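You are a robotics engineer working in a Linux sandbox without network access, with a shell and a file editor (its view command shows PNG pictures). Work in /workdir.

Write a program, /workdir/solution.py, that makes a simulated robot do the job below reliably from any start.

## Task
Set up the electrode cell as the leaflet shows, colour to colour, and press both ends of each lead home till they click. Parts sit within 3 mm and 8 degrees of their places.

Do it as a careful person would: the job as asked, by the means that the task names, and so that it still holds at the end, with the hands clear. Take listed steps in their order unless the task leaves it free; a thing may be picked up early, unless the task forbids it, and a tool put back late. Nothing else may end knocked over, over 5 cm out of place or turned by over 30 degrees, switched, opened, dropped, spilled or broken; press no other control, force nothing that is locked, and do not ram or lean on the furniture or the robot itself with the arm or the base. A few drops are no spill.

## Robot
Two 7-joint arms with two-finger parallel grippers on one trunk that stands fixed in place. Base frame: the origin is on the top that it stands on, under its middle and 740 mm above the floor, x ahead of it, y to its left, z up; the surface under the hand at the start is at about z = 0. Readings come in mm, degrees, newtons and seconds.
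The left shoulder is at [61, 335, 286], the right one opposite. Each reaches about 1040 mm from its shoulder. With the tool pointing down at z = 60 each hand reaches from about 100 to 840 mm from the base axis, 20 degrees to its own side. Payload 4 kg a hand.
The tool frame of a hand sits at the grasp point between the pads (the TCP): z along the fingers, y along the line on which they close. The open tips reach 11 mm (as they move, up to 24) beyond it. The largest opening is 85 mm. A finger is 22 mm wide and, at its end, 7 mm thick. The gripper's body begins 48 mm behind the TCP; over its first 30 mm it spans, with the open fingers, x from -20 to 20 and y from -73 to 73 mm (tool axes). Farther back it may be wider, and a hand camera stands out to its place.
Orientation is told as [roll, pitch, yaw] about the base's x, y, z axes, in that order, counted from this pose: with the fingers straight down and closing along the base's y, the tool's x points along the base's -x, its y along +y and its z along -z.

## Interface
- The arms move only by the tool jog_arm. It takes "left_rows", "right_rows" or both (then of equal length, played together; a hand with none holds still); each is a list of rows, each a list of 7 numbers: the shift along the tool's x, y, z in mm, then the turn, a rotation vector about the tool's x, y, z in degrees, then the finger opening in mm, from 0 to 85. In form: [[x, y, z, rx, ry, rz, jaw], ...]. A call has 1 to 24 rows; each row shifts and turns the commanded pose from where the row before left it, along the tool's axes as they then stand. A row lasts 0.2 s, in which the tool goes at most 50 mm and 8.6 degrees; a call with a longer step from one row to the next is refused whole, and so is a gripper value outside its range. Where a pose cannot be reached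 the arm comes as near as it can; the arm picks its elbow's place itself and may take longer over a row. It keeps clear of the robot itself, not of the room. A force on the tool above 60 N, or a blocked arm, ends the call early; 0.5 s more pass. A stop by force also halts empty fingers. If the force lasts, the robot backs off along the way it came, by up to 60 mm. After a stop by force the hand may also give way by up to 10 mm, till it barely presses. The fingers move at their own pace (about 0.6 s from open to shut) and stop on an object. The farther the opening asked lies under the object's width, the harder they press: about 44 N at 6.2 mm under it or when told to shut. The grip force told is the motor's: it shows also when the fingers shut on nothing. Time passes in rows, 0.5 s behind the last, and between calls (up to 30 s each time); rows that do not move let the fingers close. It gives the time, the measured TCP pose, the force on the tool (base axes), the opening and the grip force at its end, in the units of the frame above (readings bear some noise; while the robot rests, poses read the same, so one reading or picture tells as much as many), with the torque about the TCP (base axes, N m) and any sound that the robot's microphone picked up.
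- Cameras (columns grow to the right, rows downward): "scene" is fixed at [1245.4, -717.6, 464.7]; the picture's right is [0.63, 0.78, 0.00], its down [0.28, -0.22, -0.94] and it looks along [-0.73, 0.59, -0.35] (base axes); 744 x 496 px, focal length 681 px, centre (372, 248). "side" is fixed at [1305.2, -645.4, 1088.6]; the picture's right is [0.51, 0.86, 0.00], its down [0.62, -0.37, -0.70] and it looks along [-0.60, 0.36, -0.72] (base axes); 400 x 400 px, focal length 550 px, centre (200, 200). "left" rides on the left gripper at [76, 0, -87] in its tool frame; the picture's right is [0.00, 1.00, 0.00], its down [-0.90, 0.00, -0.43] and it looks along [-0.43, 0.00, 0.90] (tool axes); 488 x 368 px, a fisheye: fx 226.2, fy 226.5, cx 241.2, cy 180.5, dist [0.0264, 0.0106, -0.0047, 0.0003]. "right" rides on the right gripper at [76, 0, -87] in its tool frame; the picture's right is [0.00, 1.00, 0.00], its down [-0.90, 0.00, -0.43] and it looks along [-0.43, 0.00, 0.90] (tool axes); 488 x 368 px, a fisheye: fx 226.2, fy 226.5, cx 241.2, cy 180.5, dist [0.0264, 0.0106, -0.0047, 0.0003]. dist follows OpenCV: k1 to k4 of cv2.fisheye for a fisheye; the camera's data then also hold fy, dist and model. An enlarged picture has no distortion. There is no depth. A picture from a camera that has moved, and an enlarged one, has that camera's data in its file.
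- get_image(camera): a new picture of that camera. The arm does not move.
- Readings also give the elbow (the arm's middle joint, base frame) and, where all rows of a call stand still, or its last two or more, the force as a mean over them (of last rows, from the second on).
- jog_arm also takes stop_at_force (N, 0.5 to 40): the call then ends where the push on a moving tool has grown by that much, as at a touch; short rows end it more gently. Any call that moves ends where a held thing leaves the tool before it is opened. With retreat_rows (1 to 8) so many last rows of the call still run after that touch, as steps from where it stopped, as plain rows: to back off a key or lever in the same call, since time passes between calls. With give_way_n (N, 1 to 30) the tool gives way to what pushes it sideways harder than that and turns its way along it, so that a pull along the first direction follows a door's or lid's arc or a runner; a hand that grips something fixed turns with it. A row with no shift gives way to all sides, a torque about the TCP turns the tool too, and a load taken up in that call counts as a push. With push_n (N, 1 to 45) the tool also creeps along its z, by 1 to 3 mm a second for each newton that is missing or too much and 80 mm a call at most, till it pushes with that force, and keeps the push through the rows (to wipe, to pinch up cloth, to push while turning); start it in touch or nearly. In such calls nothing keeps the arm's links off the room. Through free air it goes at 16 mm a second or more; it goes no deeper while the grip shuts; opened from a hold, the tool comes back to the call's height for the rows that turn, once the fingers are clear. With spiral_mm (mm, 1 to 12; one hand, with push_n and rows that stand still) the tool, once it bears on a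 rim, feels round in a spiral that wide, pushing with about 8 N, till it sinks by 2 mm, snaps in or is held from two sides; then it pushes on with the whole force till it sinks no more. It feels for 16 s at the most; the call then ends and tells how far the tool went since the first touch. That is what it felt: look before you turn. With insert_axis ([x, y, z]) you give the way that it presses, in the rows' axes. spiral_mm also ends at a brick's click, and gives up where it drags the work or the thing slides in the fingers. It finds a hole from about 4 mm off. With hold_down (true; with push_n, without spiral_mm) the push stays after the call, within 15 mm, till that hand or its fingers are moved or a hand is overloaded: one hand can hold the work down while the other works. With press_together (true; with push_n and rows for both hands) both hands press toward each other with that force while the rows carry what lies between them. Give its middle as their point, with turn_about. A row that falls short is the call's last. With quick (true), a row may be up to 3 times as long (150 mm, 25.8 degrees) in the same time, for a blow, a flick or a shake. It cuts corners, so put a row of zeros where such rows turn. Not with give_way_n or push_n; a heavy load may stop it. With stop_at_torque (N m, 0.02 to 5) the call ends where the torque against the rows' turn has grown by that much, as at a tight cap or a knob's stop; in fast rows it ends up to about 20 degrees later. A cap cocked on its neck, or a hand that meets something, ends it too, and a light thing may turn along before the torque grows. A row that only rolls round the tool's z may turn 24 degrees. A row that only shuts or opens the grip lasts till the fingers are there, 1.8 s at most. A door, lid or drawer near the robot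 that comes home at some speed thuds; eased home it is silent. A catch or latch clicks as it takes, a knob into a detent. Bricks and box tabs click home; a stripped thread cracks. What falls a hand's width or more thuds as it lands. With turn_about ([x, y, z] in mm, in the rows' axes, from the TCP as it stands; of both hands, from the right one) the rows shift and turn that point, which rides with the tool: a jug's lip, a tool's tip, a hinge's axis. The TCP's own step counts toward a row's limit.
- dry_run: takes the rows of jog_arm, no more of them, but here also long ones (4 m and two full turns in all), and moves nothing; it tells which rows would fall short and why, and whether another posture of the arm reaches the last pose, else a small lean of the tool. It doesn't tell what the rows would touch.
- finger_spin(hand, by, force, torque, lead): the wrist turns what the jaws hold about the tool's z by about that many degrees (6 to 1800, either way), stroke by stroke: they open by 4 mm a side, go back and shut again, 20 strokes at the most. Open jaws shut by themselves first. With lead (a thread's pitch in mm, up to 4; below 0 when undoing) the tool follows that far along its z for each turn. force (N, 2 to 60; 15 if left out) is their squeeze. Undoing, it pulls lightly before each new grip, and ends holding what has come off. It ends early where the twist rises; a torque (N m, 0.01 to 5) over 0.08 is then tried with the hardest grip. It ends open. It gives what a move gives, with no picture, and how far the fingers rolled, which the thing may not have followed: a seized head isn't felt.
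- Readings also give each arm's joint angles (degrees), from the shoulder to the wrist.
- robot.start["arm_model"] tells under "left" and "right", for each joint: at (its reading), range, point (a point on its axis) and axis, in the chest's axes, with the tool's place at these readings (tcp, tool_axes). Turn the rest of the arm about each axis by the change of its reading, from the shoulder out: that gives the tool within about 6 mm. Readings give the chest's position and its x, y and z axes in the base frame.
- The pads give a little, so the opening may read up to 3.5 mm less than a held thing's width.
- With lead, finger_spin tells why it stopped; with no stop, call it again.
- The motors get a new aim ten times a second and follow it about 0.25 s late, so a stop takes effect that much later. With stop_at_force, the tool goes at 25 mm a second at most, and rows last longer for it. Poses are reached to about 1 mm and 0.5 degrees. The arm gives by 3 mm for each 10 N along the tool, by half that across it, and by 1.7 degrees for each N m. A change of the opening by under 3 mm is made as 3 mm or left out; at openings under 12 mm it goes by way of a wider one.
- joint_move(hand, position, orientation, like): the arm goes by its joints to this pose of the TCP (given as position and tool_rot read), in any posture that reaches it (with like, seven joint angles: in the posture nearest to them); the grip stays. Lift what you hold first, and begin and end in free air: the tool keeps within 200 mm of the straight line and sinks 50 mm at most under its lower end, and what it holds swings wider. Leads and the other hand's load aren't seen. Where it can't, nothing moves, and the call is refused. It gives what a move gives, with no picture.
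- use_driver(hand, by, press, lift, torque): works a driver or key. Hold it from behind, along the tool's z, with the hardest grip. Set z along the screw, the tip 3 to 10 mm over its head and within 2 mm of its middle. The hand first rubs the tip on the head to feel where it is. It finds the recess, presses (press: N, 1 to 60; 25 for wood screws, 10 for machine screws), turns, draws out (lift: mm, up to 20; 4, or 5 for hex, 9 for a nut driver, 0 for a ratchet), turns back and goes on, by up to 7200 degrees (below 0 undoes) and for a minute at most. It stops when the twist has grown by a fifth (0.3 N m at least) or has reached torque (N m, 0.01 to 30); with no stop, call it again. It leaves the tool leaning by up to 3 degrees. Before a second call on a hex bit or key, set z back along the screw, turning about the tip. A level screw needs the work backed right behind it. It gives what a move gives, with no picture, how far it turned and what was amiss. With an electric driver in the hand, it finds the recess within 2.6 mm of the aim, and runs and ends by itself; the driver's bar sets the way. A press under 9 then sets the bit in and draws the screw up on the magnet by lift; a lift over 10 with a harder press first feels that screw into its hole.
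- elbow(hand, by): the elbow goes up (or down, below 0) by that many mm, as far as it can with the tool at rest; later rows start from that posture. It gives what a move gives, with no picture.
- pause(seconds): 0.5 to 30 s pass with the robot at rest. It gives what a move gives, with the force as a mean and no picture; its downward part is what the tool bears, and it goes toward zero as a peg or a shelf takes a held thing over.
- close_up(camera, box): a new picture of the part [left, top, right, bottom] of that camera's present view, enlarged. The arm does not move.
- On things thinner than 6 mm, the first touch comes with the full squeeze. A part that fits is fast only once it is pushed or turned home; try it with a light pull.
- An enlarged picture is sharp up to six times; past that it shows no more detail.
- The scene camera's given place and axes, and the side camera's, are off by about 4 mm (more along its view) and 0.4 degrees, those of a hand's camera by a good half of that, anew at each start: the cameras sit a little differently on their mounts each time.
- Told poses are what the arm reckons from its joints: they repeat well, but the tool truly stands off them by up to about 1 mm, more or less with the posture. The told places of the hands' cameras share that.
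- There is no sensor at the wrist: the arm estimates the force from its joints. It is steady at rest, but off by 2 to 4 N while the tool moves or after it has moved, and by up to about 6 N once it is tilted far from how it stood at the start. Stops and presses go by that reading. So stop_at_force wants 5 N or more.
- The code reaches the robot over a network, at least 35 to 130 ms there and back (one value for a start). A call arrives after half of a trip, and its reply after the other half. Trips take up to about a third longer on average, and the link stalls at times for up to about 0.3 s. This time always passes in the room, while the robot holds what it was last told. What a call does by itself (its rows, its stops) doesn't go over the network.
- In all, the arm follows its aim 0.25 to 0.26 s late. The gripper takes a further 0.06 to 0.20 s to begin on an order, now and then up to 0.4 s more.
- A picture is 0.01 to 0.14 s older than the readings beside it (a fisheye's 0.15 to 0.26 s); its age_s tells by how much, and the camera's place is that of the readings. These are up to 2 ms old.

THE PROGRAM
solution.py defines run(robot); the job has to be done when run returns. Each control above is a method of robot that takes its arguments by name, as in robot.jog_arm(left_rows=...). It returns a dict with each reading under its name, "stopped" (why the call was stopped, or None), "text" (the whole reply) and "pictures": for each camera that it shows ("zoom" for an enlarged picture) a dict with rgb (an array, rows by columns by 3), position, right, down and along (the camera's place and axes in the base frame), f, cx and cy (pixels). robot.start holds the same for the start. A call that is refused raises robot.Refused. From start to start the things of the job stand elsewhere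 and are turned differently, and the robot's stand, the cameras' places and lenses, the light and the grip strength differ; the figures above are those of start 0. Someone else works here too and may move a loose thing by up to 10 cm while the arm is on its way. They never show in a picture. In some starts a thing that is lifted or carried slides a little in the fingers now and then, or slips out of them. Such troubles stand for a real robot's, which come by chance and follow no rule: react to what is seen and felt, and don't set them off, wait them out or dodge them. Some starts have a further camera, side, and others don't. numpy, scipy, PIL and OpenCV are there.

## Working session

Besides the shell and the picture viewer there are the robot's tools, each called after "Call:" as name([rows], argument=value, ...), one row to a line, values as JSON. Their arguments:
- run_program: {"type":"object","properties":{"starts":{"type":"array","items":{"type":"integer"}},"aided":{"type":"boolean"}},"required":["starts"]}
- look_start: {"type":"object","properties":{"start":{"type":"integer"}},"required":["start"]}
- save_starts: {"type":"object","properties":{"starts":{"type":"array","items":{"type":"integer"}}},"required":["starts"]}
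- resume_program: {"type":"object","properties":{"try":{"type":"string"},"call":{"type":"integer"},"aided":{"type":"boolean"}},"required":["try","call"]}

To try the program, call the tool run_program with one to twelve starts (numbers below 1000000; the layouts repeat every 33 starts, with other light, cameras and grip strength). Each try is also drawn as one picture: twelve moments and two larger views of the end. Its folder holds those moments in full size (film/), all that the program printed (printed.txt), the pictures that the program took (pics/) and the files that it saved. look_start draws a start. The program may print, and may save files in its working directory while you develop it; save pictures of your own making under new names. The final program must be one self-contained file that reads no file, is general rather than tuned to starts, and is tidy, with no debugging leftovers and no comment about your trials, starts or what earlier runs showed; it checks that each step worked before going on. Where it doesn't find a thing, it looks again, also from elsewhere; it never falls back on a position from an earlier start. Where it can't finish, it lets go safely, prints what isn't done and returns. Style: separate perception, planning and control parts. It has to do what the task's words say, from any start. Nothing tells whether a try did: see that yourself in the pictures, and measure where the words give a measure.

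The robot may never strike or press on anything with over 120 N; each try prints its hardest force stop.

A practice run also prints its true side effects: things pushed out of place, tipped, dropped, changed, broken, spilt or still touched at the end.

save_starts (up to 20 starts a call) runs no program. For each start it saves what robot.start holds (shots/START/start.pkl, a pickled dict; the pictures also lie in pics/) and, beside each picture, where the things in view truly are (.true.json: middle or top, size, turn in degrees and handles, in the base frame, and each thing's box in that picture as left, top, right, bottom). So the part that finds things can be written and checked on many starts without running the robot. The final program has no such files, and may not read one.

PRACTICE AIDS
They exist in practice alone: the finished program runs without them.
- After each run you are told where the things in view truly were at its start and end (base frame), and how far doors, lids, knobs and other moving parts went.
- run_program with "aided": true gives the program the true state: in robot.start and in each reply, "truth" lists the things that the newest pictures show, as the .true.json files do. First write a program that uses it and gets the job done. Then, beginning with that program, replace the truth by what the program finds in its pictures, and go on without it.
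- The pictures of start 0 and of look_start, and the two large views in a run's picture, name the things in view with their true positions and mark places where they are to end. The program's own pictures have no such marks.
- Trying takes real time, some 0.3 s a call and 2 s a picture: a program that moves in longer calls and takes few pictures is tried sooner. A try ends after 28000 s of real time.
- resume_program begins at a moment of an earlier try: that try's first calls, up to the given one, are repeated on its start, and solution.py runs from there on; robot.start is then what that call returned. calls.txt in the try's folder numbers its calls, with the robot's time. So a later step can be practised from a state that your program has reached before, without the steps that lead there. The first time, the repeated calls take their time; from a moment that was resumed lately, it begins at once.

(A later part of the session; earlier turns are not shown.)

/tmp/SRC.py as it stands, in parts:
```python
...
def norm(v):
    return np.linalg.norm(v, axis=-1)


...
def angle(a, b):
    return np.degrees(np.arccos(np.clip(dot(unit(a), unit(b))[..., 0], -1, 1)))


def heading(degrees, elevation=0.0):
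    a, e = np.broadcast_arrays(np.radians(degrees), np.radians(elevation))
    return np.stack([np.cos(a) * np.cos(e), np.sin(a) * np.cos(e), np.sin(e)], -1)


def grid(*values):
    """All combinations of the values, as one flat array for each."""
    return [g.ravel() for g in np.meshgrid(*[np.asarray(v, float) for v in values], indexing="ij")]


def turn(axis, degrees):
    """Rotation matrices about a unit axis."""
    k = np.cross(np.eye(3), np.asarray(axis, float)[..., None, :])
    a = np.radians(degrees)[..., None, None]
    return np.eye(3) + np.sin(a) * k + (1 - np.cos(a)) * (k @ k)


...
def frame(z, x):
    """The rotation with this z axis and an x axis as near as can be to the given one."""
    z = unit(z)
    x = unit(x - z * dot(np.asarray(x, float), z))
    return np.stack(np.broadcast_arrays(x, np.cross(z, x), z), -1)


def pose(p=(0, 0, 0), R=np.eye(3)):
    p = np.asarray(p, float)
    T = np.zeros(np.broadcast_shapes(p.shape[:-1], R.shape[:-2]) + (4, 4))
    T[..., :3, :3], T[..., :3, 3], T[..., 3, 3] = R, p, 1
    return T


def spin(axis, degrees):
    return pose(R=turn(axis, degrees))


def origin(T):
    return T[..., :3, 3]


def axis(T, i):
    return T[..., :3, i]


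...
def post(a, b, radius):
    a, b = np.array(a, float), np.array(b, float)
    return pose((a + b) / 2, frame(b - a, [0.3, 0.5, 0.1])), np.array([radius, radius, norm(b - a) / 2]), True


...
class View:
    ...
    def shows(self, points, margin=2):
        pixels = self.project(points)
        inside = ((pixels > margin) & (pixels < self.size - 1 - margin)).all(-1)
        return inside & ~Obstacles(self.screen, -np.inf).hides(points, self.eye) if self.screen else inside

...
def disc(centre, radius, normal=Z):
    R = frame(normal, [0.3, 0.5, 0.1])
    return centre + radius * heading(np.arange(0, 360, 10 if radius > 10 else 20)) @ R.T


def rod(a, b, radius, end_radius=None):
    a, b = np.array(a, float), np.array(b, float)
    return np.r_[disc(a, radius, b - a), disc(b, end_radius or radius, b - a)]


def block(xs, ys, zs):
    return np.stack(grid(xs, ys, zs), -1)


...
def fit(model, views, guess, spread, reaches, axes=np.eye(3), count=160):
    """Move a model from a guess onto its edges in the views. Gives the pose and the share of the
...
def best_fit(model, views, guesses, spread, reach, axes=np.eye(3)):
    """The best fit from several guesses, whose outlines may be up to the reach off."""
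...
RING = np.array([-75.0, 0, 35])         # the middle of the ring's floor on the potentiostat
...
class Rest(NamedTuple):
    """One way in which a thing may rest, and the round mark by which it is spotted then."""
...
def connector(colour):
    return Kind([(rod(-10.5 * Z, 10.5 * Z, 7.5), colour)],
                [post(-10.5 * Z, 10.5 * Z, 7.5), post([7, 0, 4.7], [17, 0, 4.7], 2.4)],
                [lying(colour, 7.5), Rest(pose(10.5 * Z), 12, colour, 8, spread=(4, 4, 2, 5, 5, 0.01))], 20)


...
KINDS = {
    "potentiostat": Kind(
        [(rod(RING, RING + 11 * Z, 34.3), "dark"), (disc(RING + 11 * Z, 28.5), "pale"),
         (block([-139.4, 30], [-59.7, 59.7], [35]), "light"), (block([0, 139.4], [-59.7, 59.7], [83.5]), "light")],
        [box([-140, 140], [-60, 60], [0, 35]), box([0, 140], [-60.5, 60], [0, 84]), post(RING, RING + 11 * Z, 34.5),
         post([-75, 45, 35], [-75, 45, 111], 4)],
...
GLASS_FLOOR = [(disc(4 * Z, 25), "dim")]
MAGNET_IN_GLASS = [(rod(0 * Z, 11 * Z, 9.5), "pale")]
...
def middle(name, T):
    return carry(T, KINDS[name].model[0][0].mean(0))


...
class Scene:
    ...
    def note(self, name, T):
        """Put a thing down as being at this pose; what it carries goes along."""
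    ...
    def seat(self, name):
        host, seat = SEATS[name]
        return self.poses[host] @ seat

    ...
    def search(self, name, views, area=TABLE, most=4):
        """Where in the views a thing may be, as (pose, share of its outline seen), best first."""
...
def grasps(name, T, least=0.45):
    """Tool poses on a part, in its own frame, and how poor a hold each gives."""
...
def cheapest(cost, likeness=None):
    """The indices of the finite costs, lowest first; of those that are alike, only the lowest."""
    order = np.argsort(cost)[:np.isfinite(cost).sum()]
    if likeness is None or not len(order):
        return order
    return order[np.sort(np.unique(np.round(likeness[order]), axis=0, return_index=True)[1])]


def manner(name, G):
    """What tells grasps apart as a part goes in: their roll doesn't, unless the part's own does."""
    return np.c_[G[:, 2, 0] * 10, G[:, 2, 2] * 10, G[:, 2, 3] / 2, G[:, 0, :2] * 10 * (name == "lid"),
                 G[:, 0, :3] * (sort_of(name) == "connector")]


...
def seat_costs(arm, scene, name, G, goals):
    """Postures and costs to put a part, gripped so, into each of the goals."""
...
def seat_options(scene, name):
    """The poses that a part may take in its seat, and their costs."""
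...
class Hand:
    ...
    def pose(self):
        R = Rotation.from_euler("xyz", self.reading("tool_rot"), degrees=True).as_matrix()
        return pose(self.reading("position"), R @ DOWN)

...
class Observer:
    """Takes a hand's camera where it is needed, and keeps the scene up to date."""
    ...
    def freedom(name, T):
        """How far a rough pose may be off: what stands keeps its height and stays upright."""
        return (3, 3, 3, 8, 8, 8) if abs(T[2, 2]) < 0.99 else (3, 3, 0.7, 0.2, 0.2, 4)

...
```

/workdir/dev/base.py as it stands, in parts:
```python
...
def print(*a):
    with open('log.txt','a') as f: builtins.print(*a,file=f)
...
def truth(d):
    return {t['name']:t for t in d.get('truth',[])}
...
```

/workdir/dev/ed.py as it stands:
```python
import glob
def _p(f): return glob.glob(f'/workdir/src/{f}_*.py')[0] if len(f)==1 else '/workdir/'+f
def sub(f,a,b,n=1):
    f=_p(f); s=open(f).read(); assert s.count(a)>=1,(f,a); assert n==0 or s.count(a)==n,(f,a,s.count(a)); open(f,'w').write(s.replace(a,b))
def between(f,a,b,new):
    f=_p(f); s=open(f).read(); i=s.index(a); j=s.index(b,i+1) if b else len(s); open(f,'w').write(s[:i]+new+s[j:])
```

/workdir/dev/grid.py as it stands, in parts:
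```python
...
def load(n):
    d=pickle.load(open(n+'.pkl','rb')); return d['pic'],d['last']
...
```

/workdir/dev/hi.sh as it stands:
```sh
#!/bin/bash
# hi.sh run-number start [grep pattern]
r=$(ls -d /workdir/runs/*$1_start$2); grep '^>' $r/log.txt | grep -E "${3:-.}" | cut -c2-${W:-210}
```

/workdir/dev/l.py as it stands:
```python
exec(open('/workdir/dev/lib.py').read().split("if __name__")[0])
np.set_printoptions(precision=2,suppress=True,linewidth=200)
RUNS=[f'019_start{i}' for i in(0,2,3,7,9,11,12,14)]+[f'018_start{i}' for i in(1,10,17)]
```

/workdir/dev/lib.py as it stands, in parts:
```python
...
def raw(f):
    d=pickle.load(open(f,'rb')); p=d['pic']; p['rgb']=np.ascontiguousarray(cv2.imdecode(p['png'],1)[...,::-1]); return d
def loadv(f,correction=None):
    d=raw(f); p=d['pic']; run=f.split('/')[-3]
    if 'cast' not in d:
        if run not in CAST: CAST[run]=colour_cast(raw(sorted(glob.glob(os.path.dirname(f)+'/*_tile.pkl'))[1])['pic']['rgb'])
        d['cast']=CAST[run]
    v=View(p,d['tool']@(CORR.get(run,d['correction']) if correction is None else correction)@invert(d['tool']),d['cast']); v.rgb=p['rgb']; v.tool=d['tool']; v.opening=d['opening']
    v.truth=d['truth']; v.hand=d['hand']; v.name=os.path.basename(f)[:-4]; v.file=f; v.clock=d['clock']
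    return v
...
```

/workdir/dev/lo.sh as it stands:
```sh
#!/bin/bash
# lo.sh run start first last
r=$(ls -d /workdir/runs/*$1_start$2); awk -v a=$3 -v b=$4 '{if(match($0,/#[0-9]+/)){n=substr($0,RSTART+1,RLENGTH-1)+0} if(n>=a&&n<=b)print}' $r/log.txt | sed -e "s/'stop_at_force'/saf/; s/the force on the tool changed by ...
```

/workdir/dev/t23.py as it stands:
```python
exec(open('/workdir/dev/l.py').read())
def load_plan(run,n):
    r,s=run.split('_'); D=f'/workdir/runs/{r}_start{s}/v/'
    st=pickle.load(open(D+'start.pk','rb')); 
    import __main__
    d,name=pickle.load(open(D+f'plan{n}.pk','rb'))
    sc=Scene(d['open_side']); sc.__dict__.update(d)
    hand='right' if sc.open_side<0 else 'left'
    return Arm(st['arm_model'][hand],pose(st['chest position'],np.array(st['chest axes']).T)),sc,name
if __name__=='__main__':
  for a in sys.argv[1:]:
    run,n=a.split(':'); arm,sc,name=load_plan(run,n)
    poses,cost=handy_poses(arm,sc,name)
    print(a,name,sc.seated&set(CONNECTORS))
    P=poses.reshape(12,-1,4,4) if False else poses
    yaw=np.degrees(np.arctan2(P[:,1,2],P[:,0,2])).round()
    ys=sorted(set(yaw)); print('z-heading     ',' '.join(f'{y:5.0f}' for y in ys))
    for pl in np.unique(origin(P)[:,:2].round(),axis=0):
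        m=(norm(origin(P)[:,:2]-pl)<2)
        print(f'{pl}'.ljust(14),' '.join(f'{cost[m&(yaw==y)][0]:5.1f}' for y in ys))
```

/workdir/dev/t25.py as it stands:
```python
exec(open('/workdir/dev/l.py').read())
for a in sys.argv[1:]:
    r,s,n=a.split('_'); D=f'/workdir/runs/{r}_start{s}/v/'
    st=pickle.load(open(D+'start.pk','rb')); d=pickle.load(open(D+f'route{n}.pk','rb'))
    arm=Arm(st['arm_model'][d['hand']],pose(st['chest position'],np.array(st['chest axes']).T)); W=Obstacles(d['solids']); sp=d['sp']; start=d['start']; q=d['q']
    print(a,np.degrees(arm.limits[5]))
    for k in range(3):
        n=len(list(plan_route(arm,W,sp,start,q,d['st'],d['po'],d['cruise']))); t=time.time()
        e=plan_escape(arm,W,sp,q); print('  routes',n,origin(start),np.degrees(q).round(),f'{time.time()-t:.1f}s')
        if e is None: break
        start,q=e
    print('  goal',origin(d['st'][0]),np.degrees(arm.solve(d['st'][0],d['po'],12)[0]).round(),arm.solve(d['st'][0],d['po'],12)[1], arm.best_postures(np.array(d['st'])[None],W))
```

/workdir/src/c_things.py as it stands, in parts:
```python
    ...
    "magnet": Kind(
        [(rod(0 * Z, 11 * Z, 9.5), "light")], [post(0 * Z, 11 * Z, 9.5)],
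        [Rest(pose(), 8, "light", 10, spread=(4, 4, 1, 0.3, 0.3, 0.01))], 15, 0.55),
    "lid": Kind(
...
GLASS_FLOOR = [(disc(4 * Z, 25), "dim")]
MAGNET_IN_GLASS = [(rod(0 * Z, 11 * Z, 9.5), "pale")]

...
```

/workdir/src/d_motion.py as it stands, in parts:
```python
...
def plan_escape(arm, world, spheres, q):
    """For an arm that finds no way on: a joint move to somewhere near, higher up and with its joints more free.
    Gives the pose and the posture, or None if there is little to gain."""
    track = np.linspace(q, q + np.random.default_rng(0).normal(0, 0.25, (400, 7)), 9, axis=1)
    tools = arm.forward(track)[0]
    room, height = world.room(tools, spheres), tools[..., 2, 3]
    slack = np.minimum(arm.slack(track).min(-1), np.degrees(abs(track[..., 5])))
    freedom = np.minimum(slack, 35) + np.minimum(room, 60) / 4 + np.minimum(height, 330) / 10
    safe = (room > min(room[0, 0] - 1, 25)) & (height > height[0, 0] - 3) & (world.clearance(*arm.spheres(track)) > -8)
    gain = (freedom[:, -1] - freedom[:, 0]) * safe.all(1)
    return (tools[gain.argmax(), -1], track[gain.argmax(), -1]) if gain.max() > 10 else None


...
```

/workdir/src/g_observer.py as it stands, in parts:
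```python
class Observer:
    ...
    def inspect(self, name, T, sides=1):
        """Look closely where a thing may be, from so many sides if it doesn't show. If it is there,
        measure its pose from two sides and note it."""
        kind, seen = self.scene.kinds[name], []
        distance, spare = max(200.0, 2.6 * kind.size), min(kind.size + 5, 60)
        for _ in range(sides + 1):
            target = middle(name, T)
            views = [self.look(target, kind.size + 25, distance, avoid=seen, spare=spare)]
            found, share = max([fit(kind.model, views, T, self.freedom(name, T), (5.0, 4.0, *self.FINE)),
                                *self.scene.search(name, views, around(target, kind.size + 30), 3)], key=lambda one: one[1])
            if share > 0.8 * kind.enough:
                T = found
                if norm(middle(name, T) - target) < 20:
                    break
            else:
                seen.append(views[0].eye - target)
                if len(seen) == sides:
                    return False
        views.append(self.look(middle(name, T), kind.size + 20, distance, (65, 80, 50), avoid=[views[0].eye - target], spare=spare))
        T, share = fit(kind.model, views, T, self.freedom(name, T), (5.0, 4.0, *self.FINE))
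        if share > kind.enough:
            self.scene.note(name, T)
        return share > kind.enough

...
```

```bash
cd /workdir && cat > dev/t27.py <<'E'
exec(open('/workdir/dev/t23.py').read().split("if __name__")[0])
run,n=sys.argv[1].split(':'); arm,sc,name=load_plan(run,n)
goals,gc=seat_options(sc,name)
for up in (-20,-10,0,10,15,20,30,45,60,90):
    T=pose(7.5*Z,frame(X,heading(90,up)))
    G,h=grasps(name,T); tilt=angle(axis(G,2),-Z).round(); out=[]
    for t in np.unique(tilt):
        ks=[k for k in cheapest(h,manner(name,G)) if tilt[k]==t][:6]
        if t<=105: out.append(f"{t:.0f}: {h[tilt==t].min():.1f}/{min(h[k]+(seat_costs(arm,sc,name,G[k],goals)[1]+gc).min() for k in ks):.1f}")
    print(up,' | '.join(out))
E
python3 dev/t27.py 032_10:338;python3 dev/t27.py 032_10:699; python3 dev/t27.py 032_10:253
```

```text
-20 30: 2.9/4.7 | 45: 3.3/6.8 | 60: 2.7/7.8 | 75: 0.7/inf | 90: 1.2/inf | 105: 1.3/inf
-10 45: 3.5/7.1 | 60: 2.8/8.1 | 75: 0.8/inf | 90: 1.3/inf | 105: 3.6/inf
0 45: 3.8/7.4 | 60: 3.1/8.8 | 75: 0.8/inf | 90: 1.2/inf | 105: 5.5/inf
10 45: 4.5/8.2 | 60: 3.7/inf | 75: 1.3/inf | 90: 1.2/inf | 105: 5.8/inf
15 60: 3.9/inf | 75: 1.5/inf | 90: 1.3/inf | 105: 5.8/inf
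20 60: 4.6/inf | 75: 1.5/inf | 90: 1.3/inf | 105: 5.8/inf
30 60: 6.6/inf | 75: 3.2/inf | 90: 1.2/inf | 105: 5.4/inf
45 75: 3.4/inf | 90: 1.3/inf | 105: 3.7/inf
60 75: 3.5/inf | 90: 1.1/inf | 105: 1.6/inf
90 30: 1.7/4.6 | 45: 3.2/7.3 | 60: 2.5/9.0 | 75: 0.2/8.0 | 90: 0.1/inf | 105: 0.2/inf
-20 30: 2.9/4.7 | 45: 3.3/6.8 | 60: 2.7/10.0 | 75: 0.7/inf | 90: 1.2/inf | 105: 1.3/inf
-10 45: 3.5/7.1 | 60: 2.8/10.2 | 75: 0.8/inf | 90: 1.3/inf | 105: 3.6/inf
0 45: 3.8/7.4 | 60: 3.1/10.8 | 75: 0.8/inf | 90: 1.2/inf | 105: 5.5/inf
10 45: 4.5/8.2 | 60: 3.7/inf | 75: 1.3/inf | 90: 1.2/inf | 105: 5.8/inf
15 60: 3.9/inf | 75: 1.5/inf | 90: 1.3/inf | 105: 5.8/inf
20 60: 4.6/inf | 75: 1.5/inf | 90: 1.3/inf | 105: 5.8/inf
30 60: 6.6/inf | 75: 3.2/inf | 90: 1.2/inf | 105: 5.4/inf
45 75: 3.4/inf | 90: 1.3/inf | 105: 3.7/inf
60 75: 3.5/inf | 90: 1.1/inf | 105: 1.6/inf
90 30: 1.7/4.6 | 45: 3.2/7.3 | 60: 2.5/9.0 | 75: 0.2/inf | 90: 0.1/inf | 105: 0.2/inf
-20 30: 2.9/4.6 | 45: 3.3/6.9 | 60: 2.7/6.7 | 75: 0.7/5.4 | 90: 1.2/6.0 | 105: 1.3/inf
-10 45: 3.5/6.2 | 60: 2.8/6.4 | 75: 0.8/5.2 | 90: 1.3/6.8 | 105: 3.6/inf
0 45: 3.8/5.9 | 60: 3.1/5.9 | 75: 0.8/4.4 | 90: 1.2/6.0 | 105: 5.5/inf
10 45: 4.5/6.2 | 60: 3.7/5.9 | 75: 1.3/4.2 | 90: 1.2/5.2 | 105: 5.8/inf
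15 60: 3.9/5.8 | 75: 1.5/4.1 | 90: 1.3/4.9 | 105: 5.8/inf
20 60: 4.6/6.5 | 75: 1.5/3.9 | 90: 1.3/4.7 | 105: 5.8/inf
30 60: 6.6/8.3 | 75: 3.2/5.3 | 90: 1.2/4.2 | 105: 5.4/inf
45 75: 3.4/5.2 | 90: 1.3/4.0 | 105: 3.7/inf
60 75: 3.5/5.2 | 90: 1.1/3.5 | 105: 1.6/inf
90 30: 1.7/2.1 | 45: 3.2/3.6 | 60: 2.5/3.1 | 75: 0.2/1.4 | 90: 0.1/1.8 | 105: 0.2/inf
```

```bash
cd /workdir && for s in 0 2 3 8 10 12 13 14 19 33; do grep -E '^> *#[0-9]+ (let_go|check) \w+ connector' runs/032_start$s/log.txt | python3 -c "
import sys,re
o=[]
for l in sys.stdin:
    m=re.search(r'#(\d+) (let_go|check) (\w+) connector.*\]y(-?[\d.]+).*true#(\d+) \[(-?\d+), (-?\d+), (-?\d+)\] y(-?\d+)',l)
    if m and int(m[8])>140: o.append(f'{m[3][0]}{m[2][0]}:{float(m[4]):.0f}/{m[9]}')
print($s,*o)"; done
```

```text
0 rl:-145/-146 rc:-145/-146 gl:-35/-42 gc:-35/-42 bl:-4/-3 bc:-4/-3 bc:-4/50 gc:-35/-16 rc:-145/162
2 gl:149/149 gc:149/149 rl:-146/-144 rc:-146/-144 bl:9/10 bc:9/10
3 bl:-70/-69 bc:-70/-69 rl:-70/-67 rc:-70/-67 gl:-149/-146 gc:-149/-146
8 bl:115/121 bc:115/121 gl:140/140 gc:140/140 rl:80/85 rc:80/85
10 rl:-156/-169 rc:-156/-169 gl:150/138 gc:150/138
12 rl:-144/-145 rc:-144/-145 bl:-4/-9 bc:-4/-9 gl:-99/-91 gc:-99/-91
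13 gl:159/160 gc:159/160 rl:-156/-160 rc:-156/-160 bl:-1/-1 bc:-1/-1
14 gl:-176/-168 gc:-176/-168 rl:-146/-157 rc:-146/-157 bl:-171/-160 bc:-171/-160
19 gl:164/161 gc:164/161 rl:-160/-159 rc:-160/-159 bl:-116/-111 bc:-115/-111 bc:-116/-123 gc:164/167 rc:-161/-164
33 rl:-143/-98 rc:-143/-98 gl:147/141 gc:147/141 bl:-8/55
```

```bash
cd /workdir && cat > /tmp/e1.py <<'E'
exec(open('/workdir/dev/ed.py').read())
sub('d','''    freedom = np.minimum(slack, 35) + np.minimum(room, 60) / 4 + np.minimum(height, 330) / 10
''','''    freedom = np.minimum(slack, 35) + np.minimum(height, 330) / 20 - norm(origin(tools - tools[0, 0])) / 40
''')
E
python3 /tmp/e1.py; python3 dev/t25.py 032_33_424 032_3_611 032_19_482 031_2_427 031_8_375 | grep -v goal| cut -c1-200; W=170 dev/lo.sh 032 16 92 118; ls runs/032_start16/v | sed -n '/v01[01]/p'; ls runs/032_start13/v | sed -n '/v0\(09\|1[0-7]\)/p' | tr '\n' ' '
```

```text
032_33_424 [-117.  117.]
  routes 0 [470.61 -47.28 182.17] [ 43.  62. -21.  50.  42. 114.  30.] 0.5s
  routes 5 [536.71 130.18 332.05] [ 43.  40. -16.  48.  25.  79.  37.] 0.2s
032_3_611 [-117.  117.]
  routes 0 [ 729.55 -325.6   139.64] [-22.  43. -28. 100. 102.   8.  31.] 0.2s
  routes 5 [ 769.87 -304.08  306.29] [-28.  40. -57.  89.  86.  39.  50.] 0.2s
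032_19_482 [-117.  117.]
  routes 0 [502.66 -64.36 164.45] [ 38.  40.   9.  75.  -1.  72. -28.] 0.8s
031_2_427 [-117.  117.]
  routes 0 [ 354.28 -193.41  398.67] [ -47.   40. -130.  101. -135.  -94.  100.] 0.1s
  routes 1 [ 407.38 -224.14  420.79] [ -63.   57. -135.  104. -134.  -79.   95.] 0.1s
031_8_375 [-117.  117.]
  routes 6 [597.8 360.8 495.5] [-18.  -2.   5. 117. -99.  37. 113.] 0.1s
> #92 inspect magnet = True [428.    8.   -0.7]z[0.0, 0.0, 1.0]y-0.2 d[ 1.3 -0.7 -0.6] true#92 [428, 7, 6] y158 t0 
> #92 plan_install magnet = Plan(1.4 tilt 0 G[ 0.   0.  31.4] to [ 455.2 -116.6   50.5]z[-0.0, -0.0, 1.0]y0.2) 
  #93 t133.1 r1 [415.3, -11.3, 108.1] [11, -5, -57] F [0.5, 0.3, -0.6] o 29.6  
  #94 t136.1 r12 [428.1, 7.1, 90.0] [0, 0, -135] F [-1.6, 0.3, 0.4] o 29.6  
>      share 0.68
>  #96 refine magnet = True [428.2   8.   -0.7]z[0.0, 0.0, 1.0]y-0.2 d[ 0.1  0.  -0. ] true#96 [428, 7, 6] y158 t0 
  #97 t138.8 r5 [428.5, 6.6, 66.2] [0, 0, -135] F [-0.1, 2.0, 0.1] o 29.6 {saf: 6.0} 
  #98 t140.1 r4 [427.8, 7.5, 50.2] [0, 0, -135] F [0.0, 1.8, -0.1] o 29.6 {saf: 6.0} 
  #99 t142.3 r8 [428.8, 8.5, 31.8] [0, 0, -135] F [-1.6, 1.7, 1.1] o 29.6 {saf: 6.0} 
  #100 t143.6 r1 [428.5, 9.0, 31.5] [0, 0, -135] F [-1.9, 2.1, 0.7] o 18.8  
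  #101 t145.4 r6 [428.4, 8.9, 57.2] [0, 0, -135] F [-0.9, 1.7, -0.7] o 18.8 {saf: 12} 
> #101 take magnet  
  #102 t147.6 r8 [455.6, -117.8, 143.3] [0, 0, -135] F [-0.9, 1.8, 0.3] o 18.8  
>      share 0.40
>  #104 in_hand magnet = [-2.4  0.  32. ]z[-0.0, 0.0, -1.0]y45.0 
  #105 t149.7 r2 [456.5, -116.0, 136.3] [0, 0, -135] F [-1.2, 1.3, 0.0] o 18.8 {saf: 6.0} 
  #106 t151.3 r2 [457.0, -115.6, 131.2] [0, 0, -135] F [-1.7, 0.0, 0.9] o 18.8 {saf: 6.0} 
  #107 t154.3 r24 [456.9, -115.1, 105.2] [0, 0, -135] F [0.5, 0.1, -0.1] o 12.8 {saf: 6.0} ['STOP 14 (right hand): the held thing left the tool; the commanded pose is now
  #108 t156.5 r8 [455.5, -116.2, 144.1] [0, 0, -135] F [-1.5, 0.9, -1.6] o 16.0  
> #108 insert magnet TROUBLE the magnet doesn't go in true#108 [445, -107, 48] y174 t39
>#108 attempt magnet TROUBLE the magnet has slipped out true#108 [445, -107, 48] y174 t39
  #109 t158.0 r5 [414.6, -140.7, 130.5] [0, 17, -150] F [0.5, 1.8, -0.5] o 16.0  
>      share 0.90
> #111 check magnet = False 
  #112 t160.8 r4 [392.5, -153.9, 289.4] [0, 3, -150] F [-0.9, 0.7, -2.1] o 16.0  
  #115 t164.6 r10 [492.0, -336.8, 106.3] [-16, -9, 152] F [-1.1, 0.7, 0.0] o 16.0  
>      share 0.03
  #118 t168.0 r8 [540.9, -310.9, 105.6] [0, -28, -180] F [-0.9, 0.8, -0.8] o 16.0  
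>      share 0.02
v0104_in_hand-magnet.pkl
v0111_check-magnet.pkl
v0114_attempt-magnet.pkl
v0117_inspect-magnet.pkl
v0092_inspect-magnet.pkl v0095_attempt-magnet.pkl v0098_inspect-magnet.pkl v0101_inspect-magnet.pkl v0104_survey-.pkl v0107_survey-.pkl v0110_survey-.pkl v0113_survey-.pkl v0116_inspect-magnet.pkl v0119_inspect-magnet.pkl v0122_inspect-magnet.pkl v0125_inspect-magnet.pkl v0128_inspect-magnet.pkl v0131_survey-.pkl v0134_survey-.pkl v0137_survey-.pkl v0140_survey-.pkl v0143_inspect-magnet.pkl v0146_inspect-magnet.pkl v0150_refine-magnet.pkl v0159_check-magnet.pkl v0162_attempt-magnet.pkl v0165_inspect-magnet.pkl v0168_inspect-magnet.pkl v0172_refine-magnet.pkl 
```

```bash
cd /workdir && RAW=1 python3 dev/ov.py 3 1 032_16:0111,0104 032_13:0092,0098,0101,0146; W=170 dev/hi.sh 032 13 'magnet|share' | sed -n 1,70p | grep -v '^ *share' | head -24; python3 - <<'E'
import pickle
print(pickle.load(open('/workdir/runs/032_start16/v/v0111_check-magnet.pkl','rb'))['truth']['stirring magnet'])
E
```

```text
 sketch magnet [ 328.5 -252.4   -0. ]z[0.0, 0.0, 1.0]y-0.0 true#18 [331, -258, 6] y-48 t0
 #92 inspect magnet = False [ 328.5 -252.4   -0. ]z[0.0, 0.0, 1.0]y-0.0  true#92 [331, -258, 6] y-48 t0 
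 #101 inspect magnet = False 
 #101 inspect magnet TROUBLE there is no place to look from true#101 [331, -258, 6] y-48 t0
 #119 inspect magnet = False 
 #125 inspect magnet = False 
 #128 inspect magnet = False 
 #146 inspect magnet = True [ 331.4 -256.6    0.1]z[0.0, -0.0, 1.0]y-0.3  true#146 [331, -258, 6] y-48 t0 
 #146 plan_install magnet = Plan(2.9 tilt 0 G[ 0.   0.  31.4] to [ 504.5 -117.8   50.6]z[-0.0, 0.0, 1.0]y-30.2) 
  #150 refine magnet = True [ 331.3 -257.1    0.1]z[0.0, -0.0, 1.0]y-0.2 d[-0.1 -0.5 -0. ] true#150 [331, -258, 6] y-48 t0 
 #156 take magnet TROUBLE the magnet has slipped out true#156 [333, -253, 6] y-49 t0
#156 attempt magnet TROUBLE the magnet has slipped out true#156 [333, -253, 6] y-49 t0
 #159 check magnet = False 
 #168 inspect magnet = True [ 333.6 -252.3   -1.1]z[0.0, 0.0, 1.0]y0.1  true#168 [333, -253, 6] y-49 t0 
 #168 plan_install magnet = Plan(2.9 tilt 0 G[ 0.   0.  31.4] to [ 504.8 -118.5   50.6]z[-0.0, 0.0, 1.0]y9.8) 
  #172 refine magnet = True [ 333.3 -252.4   -1.2]z[0.0, 0.0, 1.0]y0.1 d[-0.2 -0.1 -0. ] true#172 [333, -253, 6] y-49 t0 
 #177 take magnet  
  #180 in_hand magnet = [-1.3  0.4 30.6]z[0.0, 0.0, -1.0]y45.0 
  #189 let_go magnet  [ 504.8 -118.4   51.6]z[0.0, 0.0, 1.0]y9.6  true#189 [503, -117, 45] y-42 t0 
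 #189 insert magnet = False 
 #192 check magnet = True [ 504.1 -117.3   39.1]z[-0.0, 0.0, 1.0]y-0.2 d[ -0.7   1.  -12.4] true#192 [503, -117, 45] y-42 t0 
#192 attempt magnet  
{'name': 'stirring magnet', 'centre': [445.0, -107.0, 48.0], 'size': [19.0, 19.0, 11.0], 'yaw': 174.0, 'tilt': 39, 'foot_top_z': [36.0, 61.0], 'n': 111}
```

View /tmp/v.png

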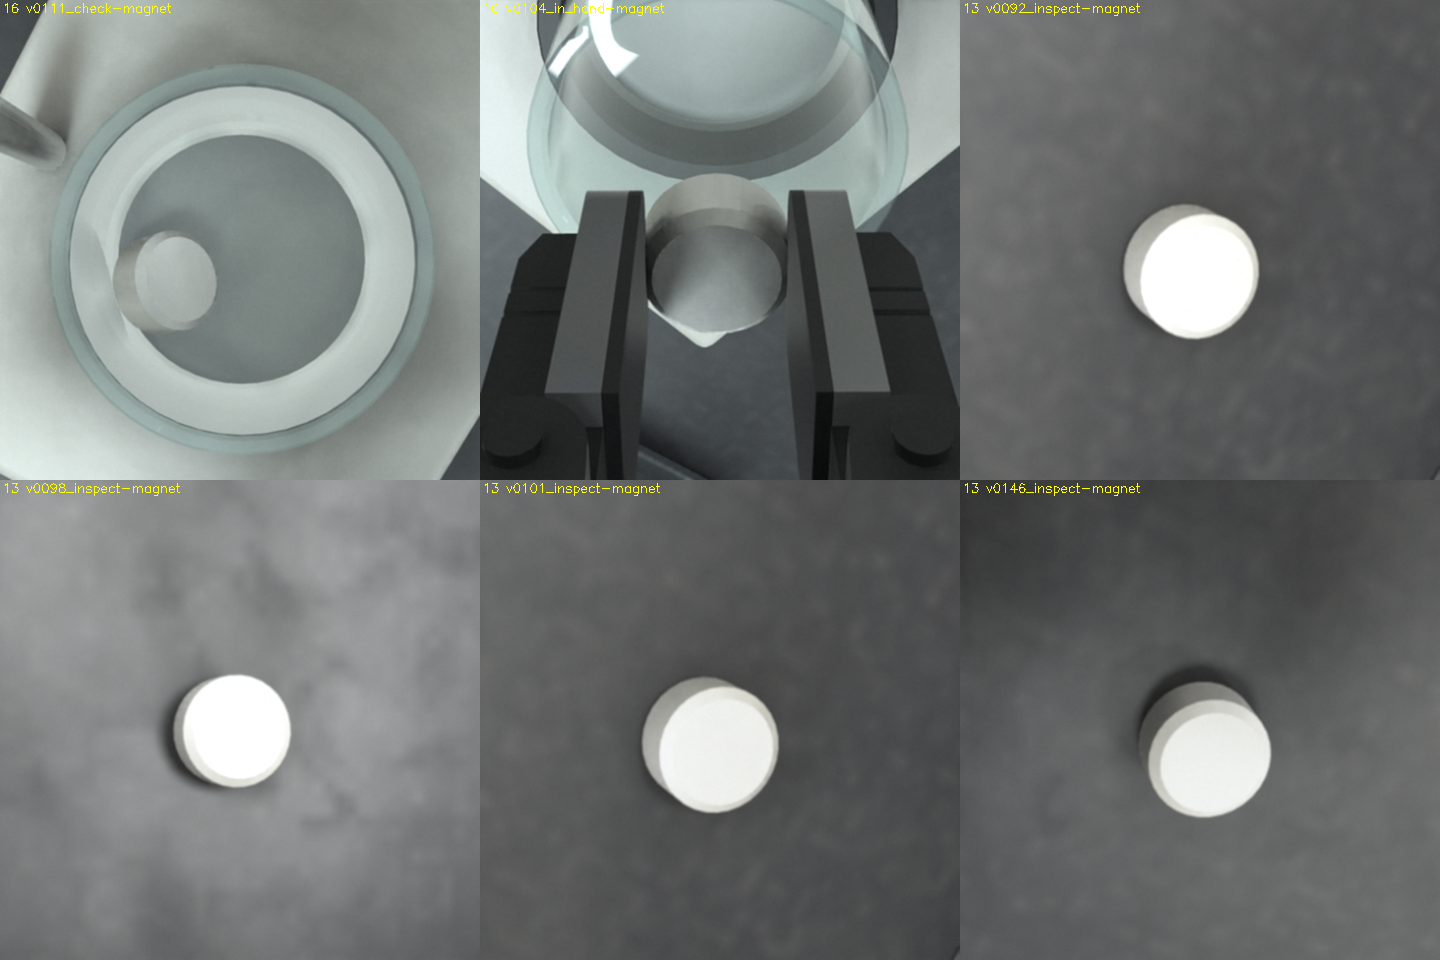

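```bash
cd /workdir && cat > dev/t28.py <<'E'
exec(open('/workdir/dev/l.py').read())
FINE=Observer.FINE
def ch(c,r=9.5): return [(np.r_[rod(c*Z,(11-c)*Z,r),rod(0*Z,11*Z,r-c)],'light')]
def top(c,r=9.5): return [(np.r_[rod(0*Z,(11-c)*Z,r),disc(11*Z,r-c)],'light')]
M={'old':KINDS['magnet'].model,'c1':ch(1),'c1.5':ch(1.5),'t1.5':top(1.5),'c2':ch(2)}
for run in sorted(glob.glob('/workdir/runs/032_*')):
    fs=sorted(glob.glob(run+'/v/v*_inspect-magnet.pkl'))[:(12 if run[-2:]=='13' else 2)]
    for a,b in zip(fs[::2],fs[1::2]):
        V=[loadv(a),loadv(b)]; t=V[1].truth['stirring magnet']; T=pose(np.array(t['centre'])*[1,1,0])
        if not all(v.shows(origin(T)) for v in V): continue
        out=[]
        for k,m in M.items():
            P,s=fit(m,V,T,(3,3,.7,.2,.2,4),(5.,4.,*FINE)); out.append(f"{k} {s:.2f} z{P[2,3]:.1f} ({fit(m,V[:1],T,(3,3,.7,.2,.2,4),(5.,4.,*FINE))[1]:.2f} {fit(m,V[1:],T,(3,3,.7,.2,.2,4),(5.,4.,*FINE))[1]:.2f})")
        print(run[-3:],a[-24:-19],' | '.join(out))
E
python3 dev/t28.py
```

```text
rt0 v0089 old 0.73 z-0.3 (0.82 0.63) | c1 0.88 z-0.4 (0.87 0.92) | c1.5 0.82 z-0.1 (0.82 0.88) | t1.5 0.88 z0.0 (0.87 0.89) | c2 0.71 z0.3 (0.72 0.68)
t10 v0089 old 0.73 z-0.4 (0.84 0.64) | c1 0.88 z0.4 (0.90 0.87) | c1.5 0.85 z0.6 (0.86 0.84) | t1.5 0.85 z0.9 (0.90 0.85) | c2 0.74 z0.8 (0.75 0.65)
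t12 v0089 old 0.73 z-0.5 (0.84 0.65) | c1 0.92 z-1.0 (0.94 0.95) | c1.5 0.86 z-0.7 (0.92 0.95) | t1.5 0.92 z-0.5 (0.94 0.92) | c2 0.76 z-0.2 (0.85 0.79)
t13 v0089 old 0.47 z-0.2 (0.79 0.67) | c1 0.51 z0.1 (0.85 0.92) | c1.5 0.50 z0.3 (0.82 0.89) | t1.5 0.50 z0.2 (0.85 0.90) | c2 0.46 z0.4 (0.73 0.68)
t13 v0098 old 0.47 z-0.2 (0.77 0.67) | c1 0.56 z0.0 (0.85 0.93) | c1.5 0.55 z0.4 (0.83 0.90) | t1.5 0.54 z0.1 (0.85 0.90) | c2 0.47 z0.5 (0.76 0.70)
t13 v0116 old 0.48 z-0.1 (0.79 0.67) | c1 0.57 z0.2 (0.87 0.92) | c1.5 0.54 z0.4 (0.85 0.89) | t1.5 0.53 z0.2 (0.87 0.90) | c2 0.51 z0.4 (0.78 0.69)
t13 v0146 old 0.42 z-0.2 (0.59 0.76) | c1 0.45 z0.1 (0.85 0.82) | c1.5 0.43 z0.2 (0.83 0.78) | t1.5 0.45 z0.1 (0.83 0.82) | c2 0.37 z0.2 (0.64 0.68)
t14 v0089 old 0.71 z-0.4 (0.85 0.58) | c1 0.83 z-0.6 (0.88 0.84) | c1.5 0.78 z-0.3 (0.84 0.82) | t1.5 0.84 z-0.2 (0.87 0.83) | c2 0.68 z0.1 (0.73 0.64)
t16 v0089 old 0.78 z-0.6 (0.84 0.70) | c1 0.90 z0.1 (0.87 0.94) | c1.5 0.85 z0.3 (0.82 0.90) | t1.5 0.88 z0.6 (0.87 0.91) | c2 0.73 z0.8 (0.68 0.69)
t19 v0089 old 0.76 z-0.4 (0.83 0.69) | c1 0.90 z-0.1 (0.88 0.93) | c1.5 0.85 z0.2 (0.84 0.88) | t1.5 0.89 z0.4 (0.88 0.91) | c2 0.73 z0.5 (0.74 0.68)
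rt2 v0098 old 0.69 z-0.1 (0.74 0.68) | c1 0.79 z-0.1 (0.75 0.90) | c1.5 0.75 z0.2 (0.70 0.85) | t1.5 0.80 z0.4 (0.74 0.88) | c2 0.67 z-0.0 (0.65 0.71)
rt3 v0089 old 0.78 z-0.9 (0.87 0.71) | c1 0.87 z-0.5 (0.90 0.95) | c1.5 0.81 z-0.2 (0.86 0.91) | t1.5 0.87 z-0.1 (0.89 0.93) | c2 0.70 z0.2 (0.75 0.69)
t33 v0090 old 0.70 z-0.4 (0.81 0.65) | c1 0.90 z-0.8 (0.89 0.95) | c1.5 0.84 z-0.4 (0.86 0.93) | t1.5 0.89 z-0.3 (0.89 0.92) | c2 0.72 z-0.0 (0.77 0.73)
rt5 v0089 old 0.71 z-0.4 (0.78 0.67) | c1 0.86 z-0.5 (0.82 0.93) | c1.5 0.80 z-0.2 (0.79 0.89) | t1.5 0.86 z0.0 (0.81 0.92) | c2 0.69 z-0.5 (0.72 0.73)
rt8 v0089 old 0.65 z-0.9 (0.66 0.63) | c1 0.93 z0.1 (0.95 0.93) | c1.5 0.93 z0.3 (0.94 0.94) | t1.5 0.82 z0.5 (0.90 0.83) | c2 0.71 z0.8 (0.70 0.67)
```

```bash
cd /workdir && for s in 0 2 3 5 8 10 12 13 14 16 19 33; do echo -n "$s "; grep '^> calib' runs/032_start$s/log.txt | cut -c9-250; done; cat > dev/t28.py <<'E'
exec(open('/workdir/dev/l.py').read())
FINE=Observer.FINE
def ch(c,r=9.5): return [(np.r_[rod(c*Z,(11-c)*Z,r),rod(0*Z,11*Z,r-c)],'light')]
for run in ['/workdir/runs/032_start13']:
    for f in sorted(glob.glob(run+'/v/v*_inspect-magnet.pkl')):
        v=loadv(f); t=v.truth['stirring magnet']; T=pose(np.array(t['centre'])*[1,1,0])
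        P,s=fit(ch(1.1),[v],T,(3,3,.01,.2,.2,4),(5.,4.,*FINE)); print(v.name,origin(P),round(s,2),'eye',v.eye,'tool x',axis(v.tool,0),t['centre'])
E
python3 dev/t28.py
```

```text
0 [0.8 0.2 1.5] [0.18, -0.08, 0.0] [[455.9, -119.4, 45.5], [456.0, -119.2, 45.9], [455.8, -119.2, 45.4]] [[455.6, -119.3, 46.5], [455.6, -119.2, 46.1], [455.5, -119.3, 46.0]]
2 [ 0.5 -2.  -0.9] [0.24, -0.05, 0.02] [[503.8, -117.1, 45.9], [503.8, -116.9, 46.2], [503.6, -117.0, 45.8]] [[504.1, -116.8, 46.1], [504.0, -116.6, 46.5], [503.9, -116.8, 45.9]]
3 [-0.3 -2.   2. ] [0.07, -0.14, 0.03] [[355.6, -117.3, 45.2], [355.6, -117.4, 46.5], [355.7, -117.3, 45.3]] [[355.5, -117.1, 46.0], [355.4, -117.1, 46.4], [355.4, -117.2, 45.9]]
5 [-0.   2.4 -0.5] [-0.13, 0.14, -0.03] [[456.0, -117.0, 45.8], [455.9, -116.9, 46.5], [456.0, -116.9, 45.8]] [[455.8, -117.1, 46.4], [455.9, -117.2, 46.3], [455.9, -117.3, 46.5]]
8 [ 2.4 -1.1 -0.4] [-0.06, -0.16, 0.02] [[543.5, 118.0, 45.3], [543.5, 118.0, 45.5]] [[544.0, 118.1, 46.3], [544.0, 118.2, 46.2], [544.0, 118.2, 46.1]]
10 [ 2.   2.6 -1. ] [0.07, -0.13, -0.03] [[555.9, -117.1, 45.4], [555.7, -116.7, 45.5], [555.5, -117.1, 45.7]] [[555.6, -117.1, 45.6], [555.5, -117.0, 45.9], [555.5, -117.0, 46.0]]
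12 [-0.1  0.9 -1.5] [-0.09, -0.08, -0.01] [[455.2, -118.7, 45.5], [455.2, -118.6, 45.4], [455.1, -118.6, 44.9]] [[454.9, -118.5, 45.8], [455.0, -118.6, 45.8], [455.0, -118.5, 45.3]]
13 [ 4.2  0.9 -4.6] [0.18, -0.11, -0.03] [[505.0, -116.5, 45.3], [505.2, -116.8, 46.1], [505.3, -116.3, 45.5]] [[505.4, -117.4, 45.5], [505.3, -117.3, 46.1], [505.4, -117.1, 46.0]]
14 [-2.5 -1.   2.9] [0.02, -0.08, 0.02] [[455.8, -117.5, 45.4], [455.9, -117.6, 45.8], [456.0, -117.4, 45.3]] [[455.5, -117.3, 46.0], [455.7, -117.8, 46.3], [456.0, -117.6, 46.8]]
16 [ 0.8 -0.3  0.5] [-0.12, 0.07, -0.0] [[455.3, -116.7, 46.4], [455.2, -116.5, 45.9], [455.1, -116.6, 45.6]] [[455.3, -116.9, 46.2], [455.4, -116.7, 46.5], [455.2, -116.8, 46.4]]
19 [ 0.7  1.3 -0.8] [-0.11, 0.1, -0.01] [[454.1, -118.1, 46.3], [454.0, -118.0, 45.7], [454.0, -118.0, 45.7]] [[453.8, -118.0, 46.5], [453.9, -118.0, 46.7], [453.9, -118.0, 46.0]]
33 [-0.2  1.5 -2.2] [0.08, -0.17, -0.02] [[455.4, -118.0, 44.4], [455.5, -117.8, 45.5], [455.3, -117.8, 45.7]] [[455.5, -118.1, 45.4], [455.6, -118.0, 46.0], [455.4, -117.9, 45.6]]
v0089_inspect-magnet [ 331.01 -256.62    0.  ] 0.84 eye [ 382.63 -253.59  204.  ] tool x [ 0.54 -0.82  0.16] [331.0, -258.0, 6.0]
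v0092_inspect-magnet [ 332.89 -256.73    0.  ] 0.92 eye [ 328.98 -343.5   191.06] tool x [-0.83 -0.56  0.06] [331.0, -258.0, 6.0]
v0098_inspect-magnet [ 331.42 -256.23    0.  ] 0.85 eye [ 382.76 -257.54  203.86] tool x [ 0.08 -0.96  0.28] [331.0, -258.0, 6.0]
v0101_inspect-magnet [ 332.87 -256.87    0.  ] 0.93 eye [ 329.69 -342.91  191.56] tool x [-0.83 -0.56  0.06] [331.0, -258.0, 6.0]
v0116_inspect-magnet [ 331.12 -256.89    0.  ] 0.87 eye [ 383.04 -259.02  203.58] tool x [ 0.54 -0.83  0.16] [331.0, -258.0, 6.0]
v0119_inspect-magnet [ 332.68 -256.75    0.  ] 0.93 eye [ 329.31 -344.32  191.16] tool x [-0.83 -0.56  0.06] [331.0, -258.0, 6.0]
v0122_inspect-magnet [ 331. -258.    0.] 0.0 eye [ 411.27 -188.46  254.85] tool x [ 0.04 -1.    0.07] [331.0, -258.0, 6.0]
v0125_inspect-magnet [ 331. -258.    0.] 0.0 eye [388.19 -88.94 255.97] tool x [ 0.83 -0.39  0.4 ] [331.0, -258.0, 6.0]
v0128_inspect-magnet [ 331. -258.    0.] 0.0 eye [ 447.89 -116.24  236.67] tool x [ 0.83 -0.39  0.4 ] [331.0, -258.0, 6.0]
v0143_inspect-magnet [ 331.65 -256.61   -0.  ] 0.89 eye [ 434.22 -258.89  182.24] tool x [ 0.86 -0.48 -0.16] [331.0, -258.0, 6.0]
v0146_inspect-magnet [ 331.19 -257.19   -0.  ] 0.86 eye [ 377.46 -181.82  190.84] tool x [ 0.87  0.49 -0.08] [331.0, -258.0, 6.0]
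v0165_inspect-magnet [ 333.97 -252.01    0.  ] 0.82 eye [ 380.8  -221.25  201.58] tool x [0.06 0.99 0.15] [333.0, -253.0, 6.0]
v0168_inspect-magnet [ 332.81 -251.62   -0.  ] 0.89 eye [ 289.99 -175.46  188.25] tool x [-0.87  0.48 -0.08] [333.0, -253.0, 6.0]
```

```bash
cd /workdir && cat > /tmp/e1.py <<'E'
exec(open('/workdir/dev/ed.py').read())
sub('c','''        [(rod(0 * Z, 11 * Z, 9.5), "light")], [post(0 * Z, 11 * Z, 9.5)],
        [Rest(pose(), 8, "light", 10, spread=(4, 4, 1, 0.3, 0.3, 0.01))], 15, 0.55),''','''        [(np.r_[rod(1 * Z, 10 * Z, 9.5), rod(0 * Z, 11 * Z, 8.4)], "light")], [post(0 * Z, 11 * Z, 9.5)],
        [Rest(pose(), 8, "light", 10, spread=(4, 4, 1, 0.3, 0.3, 0.01)),
         Rest(pose([-5.5, 0, 9.5], turn(Y, 90)), 12, "light", 9, turns=7, spread=(4, 4, 1, 0.3, 0.3, 20))], 15, 0.6),''')
sub('c','''MAGNET_IN_GLASS = [(rod(0 * Z, 11 * Z, 9.5), "pale")]''','''MAGNET_IN_GLASS = [(KINDS["magnet"].model[0][0], "pale")]''')
sub('g','''        T, share = fit(kind.model, views, T, self.freedom(name, T), (5.0, 4.0, *self.FINE))
        if share > kind.enough:
            self.scene.note(name, T)
''','''        T = fit(kind.model, views, T, self.freedom(name, T), (5.0, 4.0, *self.FINE))[0]
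        share = np.mean([fit(kind.model, [view], T, (1, 1, 0.3, 0.2, 0.2, 0.5), self.FINE[1:])[1] for view in views])
        if share > kind.enough:
            self.scene.note(name, T)
''')
E
python3 /tmp/e1.py; cat > dev/t29.py <<'E'
exec(open('/workdir/dev/l.py').read())
FINE=Observer.FINE; ims=[]
fs=sorted(glob.glob('/workdir/runs/03[2-9]*/v/v*_check-magnet.pkl'))+sorted(glob.glob('/workdir/runs/032*/v/v*_check-glass.pkl'))
for f in fs:
    v=loadv(f); d=raw(f); t=v.truth['stirring magnet']; seat=d['poses']['potentiostat']@pose(RING); 
    glass=fit(GLASS_FLOOR,[v],seat,(1,1,1,.1,.1,.01),FINE)[0]; S=pose(origin(glass)*[1,1,0]+(seat[2,3]+4)*Z,seat[:3,:3]); t0=time.time()
    flat,s=best_fit(MAGNET_IN_GLASS,[v],S@pose(block([-10,0,10],[-10,0,10],[0])),(5,5,.1,.01,.01,.01),7)
    b,tl=grid(np.arange(0,360,30),[40,65])
    mid=np.c_[25-9.5*np.cos(np.radians(tl))-5.5*np.sin(np.radians(tl))+1,0*tl,9.5*np.sin(np.radians(tl))+5.5*np.cos(np.radians(tl))-1]
    lean,s2=best_fit(MAGNET_IN_GLASS,[v],S@spin(Z,b)@pose(mid,turn(Y,-tl))@pose(-5.5*Z),(3,3,.5,8,8,8),5)
    x,y,b=grid([-10,0,10],[-10,0,10],[0,45,90,135])
    side,s3=best_fit(MAGNET_IN_GLASS,[v],S@pose(np.c_[x,y,0*x+9.5],turn(Z,b)@turn(Y,90))@pose(-5.5*Z),(5,5,.1,.1,.1,20),7)
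    print(f.split('/')[3][:11],v.name[:11],t['centre'],t['tilt'],f'flat {s:.2f} lean {s2:.2f}',middle('magnet',lean),angle(axis(lean,2),Z).round(),f'side {s3:.2f} {time.time()-t0:.1f}s')
E
python3 dev/t29.py
```

```text
032_start0 v0116_check [456.0, -117.0, 45.0] 0 flat 0.95 lean 0.14 [ 455.92 -102.14   48.83] 66.0 side 0.41 0.3s
032_start10 v0115_check [555.0, -117.0, 45.0] 0 flat 0.91 lean 0.15 [ 571.34 -125.75   48.15] 69.0 side 0.39 0.3s
032_start12 v0116_check [456.0, -119.0, 45.0] 0 flat 0.86 lean 0.11 [ 454.47 -101.37   48.28] 66.0 side 0.38 0.3s
032_start13 v0159_check [333.0, -253.0, 6.0] 0 flat 0.08 lean 0.08 [ 487.75 -117.86   49.01] 66.0 side 0.08 0.3s
032_start13 v0192_check [503.0, -117.0, 45.0] 0 flat 0.93 lean 0.12 [ 505.44 -100.28   48.98] 66.0 side 0.37 0.3s
032_start14 v0115_check [457.0, -119.0, 45.0] 0 flat 0.94 lean 0.20 [ 456.24 -100.84   48.87] 65.0 side 0.46 0.3s
032_start14 v0128_check [453.0, -120.0, 45.0] 0 flat 0.95 lean 0.21 [ 441.73 -118.66   48.14] 42.0 side 0.46 0.3s
032_start16 v0111_check [445.0, -107.0, 48.0] 39 flat 0.56 lean 0.49 [ 444.07 -105.3    48.35] 39.0 side 0.39 0.3s
032_start16 v0175_check [445.0, -107.0, 48.0] 39 flat 0.57 lean 0.58 [ 444.57 -105.58   48.19] 41.0 side 0.44 0.3s
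032_start16 v0214_check [445.0, -107.0, 48.0] 39 flat 0.57 lean 0.55 [ 444.44 -105.37   48.24] 40.0 side 0.42 0.3s
032_start16 v0265_check [445.0, -107.0, 48.0] 39 flat 0.57 lean 0.57 [ 444.4  -105.74   48.23] 41.0 side 0.44 0.3s
032_start16 v0319_check [445.0, -107.0, 48.0] 39 flat 0.58 lean 0.57 [ 444.67 -105.44   48.18] 41.0 side 0.46 0.3s
032_start16 v0373_check [445.0, -107.0, 48.0] 39 flat 0.59 lean 0.60 [ 444.36 -105.43   48.18] 41.0 side 0.46 0.3s
032_start16 v0427_check [445.0, -107.0, 48.0] 39 flat 0.57 lean 0.59 [ 444.29 -105.34   48.18] 41.0 side 0.45 0.3s
032_start19 v0115_check [454.0, -117.0, 45.0] 0 flat 0.92 lean 0.10 [ 438.92 -108.96   48.87] 66.0 side 0.40 0.3s
032_start2 v0124_check [503.0, -118.0, 45.0] 0 flat 0.92 lean 0.16 [ 512.31 -101.08   48.77] 68.0 side 0.42 0.3s
032_start3 v0115_check [355.0, -117.0, 45.0] 0 flat 0.91 lean 0.15 [ 371.26 -125.64   48.25] 69.0 side 0.39 0.3s
032_start33 v0116_check [454.0, -118.0, 45.0] 0 flat 0.92 lean 0.11 [ 440.27 -109.26   48.39] 66.0 side 0.42 0.3s
032_start5 v0115_check [455.0, -116.0, 45.0] 0 flat 0.91 lean 0.14 [455.88 -99.61  48.84] 66.0 side 0.38 0.6s
032_start8 v0115_check [545.0, 118.0, 45.0] 0 flat 0.96 lean 0.21 [557.   125.75  48.61] 69.0 side 0.42 0.4s
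032_start0 v0086_check [312.0, -171.0, 6.0] 0 flat 0.14 lean 0.21 [ 443.23 -126.39   48.59] 69.0 side 0.25 0.3s
032_start10 v0086_check [506.0, 52.0, 6.0] 0 flat 0.13 lean 0.15 [556.02 -99.2   48.44] 66.0 side 0.14 0.5s
032_start12 v0086_check [673.0, -262.0, 6.0] 0 flat 0.08 lean 0.10 [ 470.06 -127.42   48.35] 65.0 side 0.12 0.5s
032_start13 v0086_check [331.0, -258.0, 6.0] 0 flat 0.10 lean 0.13 [ 492.38 -125.06   48.77] 68.0 side 0.14 0.5s
032_start14 v0086_check [513.0, -227.0, 6.0] 0 flat 0.22 lean 0.25 [ 442.96 -125.14   48.77] 66.0 side 0.24 0.5s
032_start16 v0086_check [428.0, 7.0, 6.0] 0 flat 0.09 lean 0.14 [455.28 -99.38  48.84] 66.0 side 0.09 0.5s
032_start19 v0086_check [369.0, -207.0, 6.0] 0 flat 0.11 lean 0.12 [ 462.81 -103.24   48.98] 65.0 side 0.10 0.3s
032_start2 v0095_check [623.0, -218.0, 6.0] 0 flat 0.12 lean 0.14 [503.48 -99.09  49.  ] 65.0 side 0.13 0.3s
032_start3 v0086_check [732.0, -294.0, 6.0] 0 flat 0.10 lean 0.11 [ 343.48 -122.86   47.91] 42.0 side 0.15 0.3s
032_start33 v0087_check [312.0, -171.0, 6.0] 0 flat 0.15 lean 0.20 [ 442.67 -125.37   48.21] 68.0 side 0.21 0.3s
032_start5 v0086_check [608.0, -212.0, 6.0] 0 flat 0.10 lean 0.16 [455.56 -99.91  48.83] 66.0 side 0.13 0.7s
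032_start8 v0086_check [332.0, 349.0, 6.0] 0 flat 0.14 lean 0.18 [556.33 125.11  48.66] 69.0 side 0.20 0.5s
```

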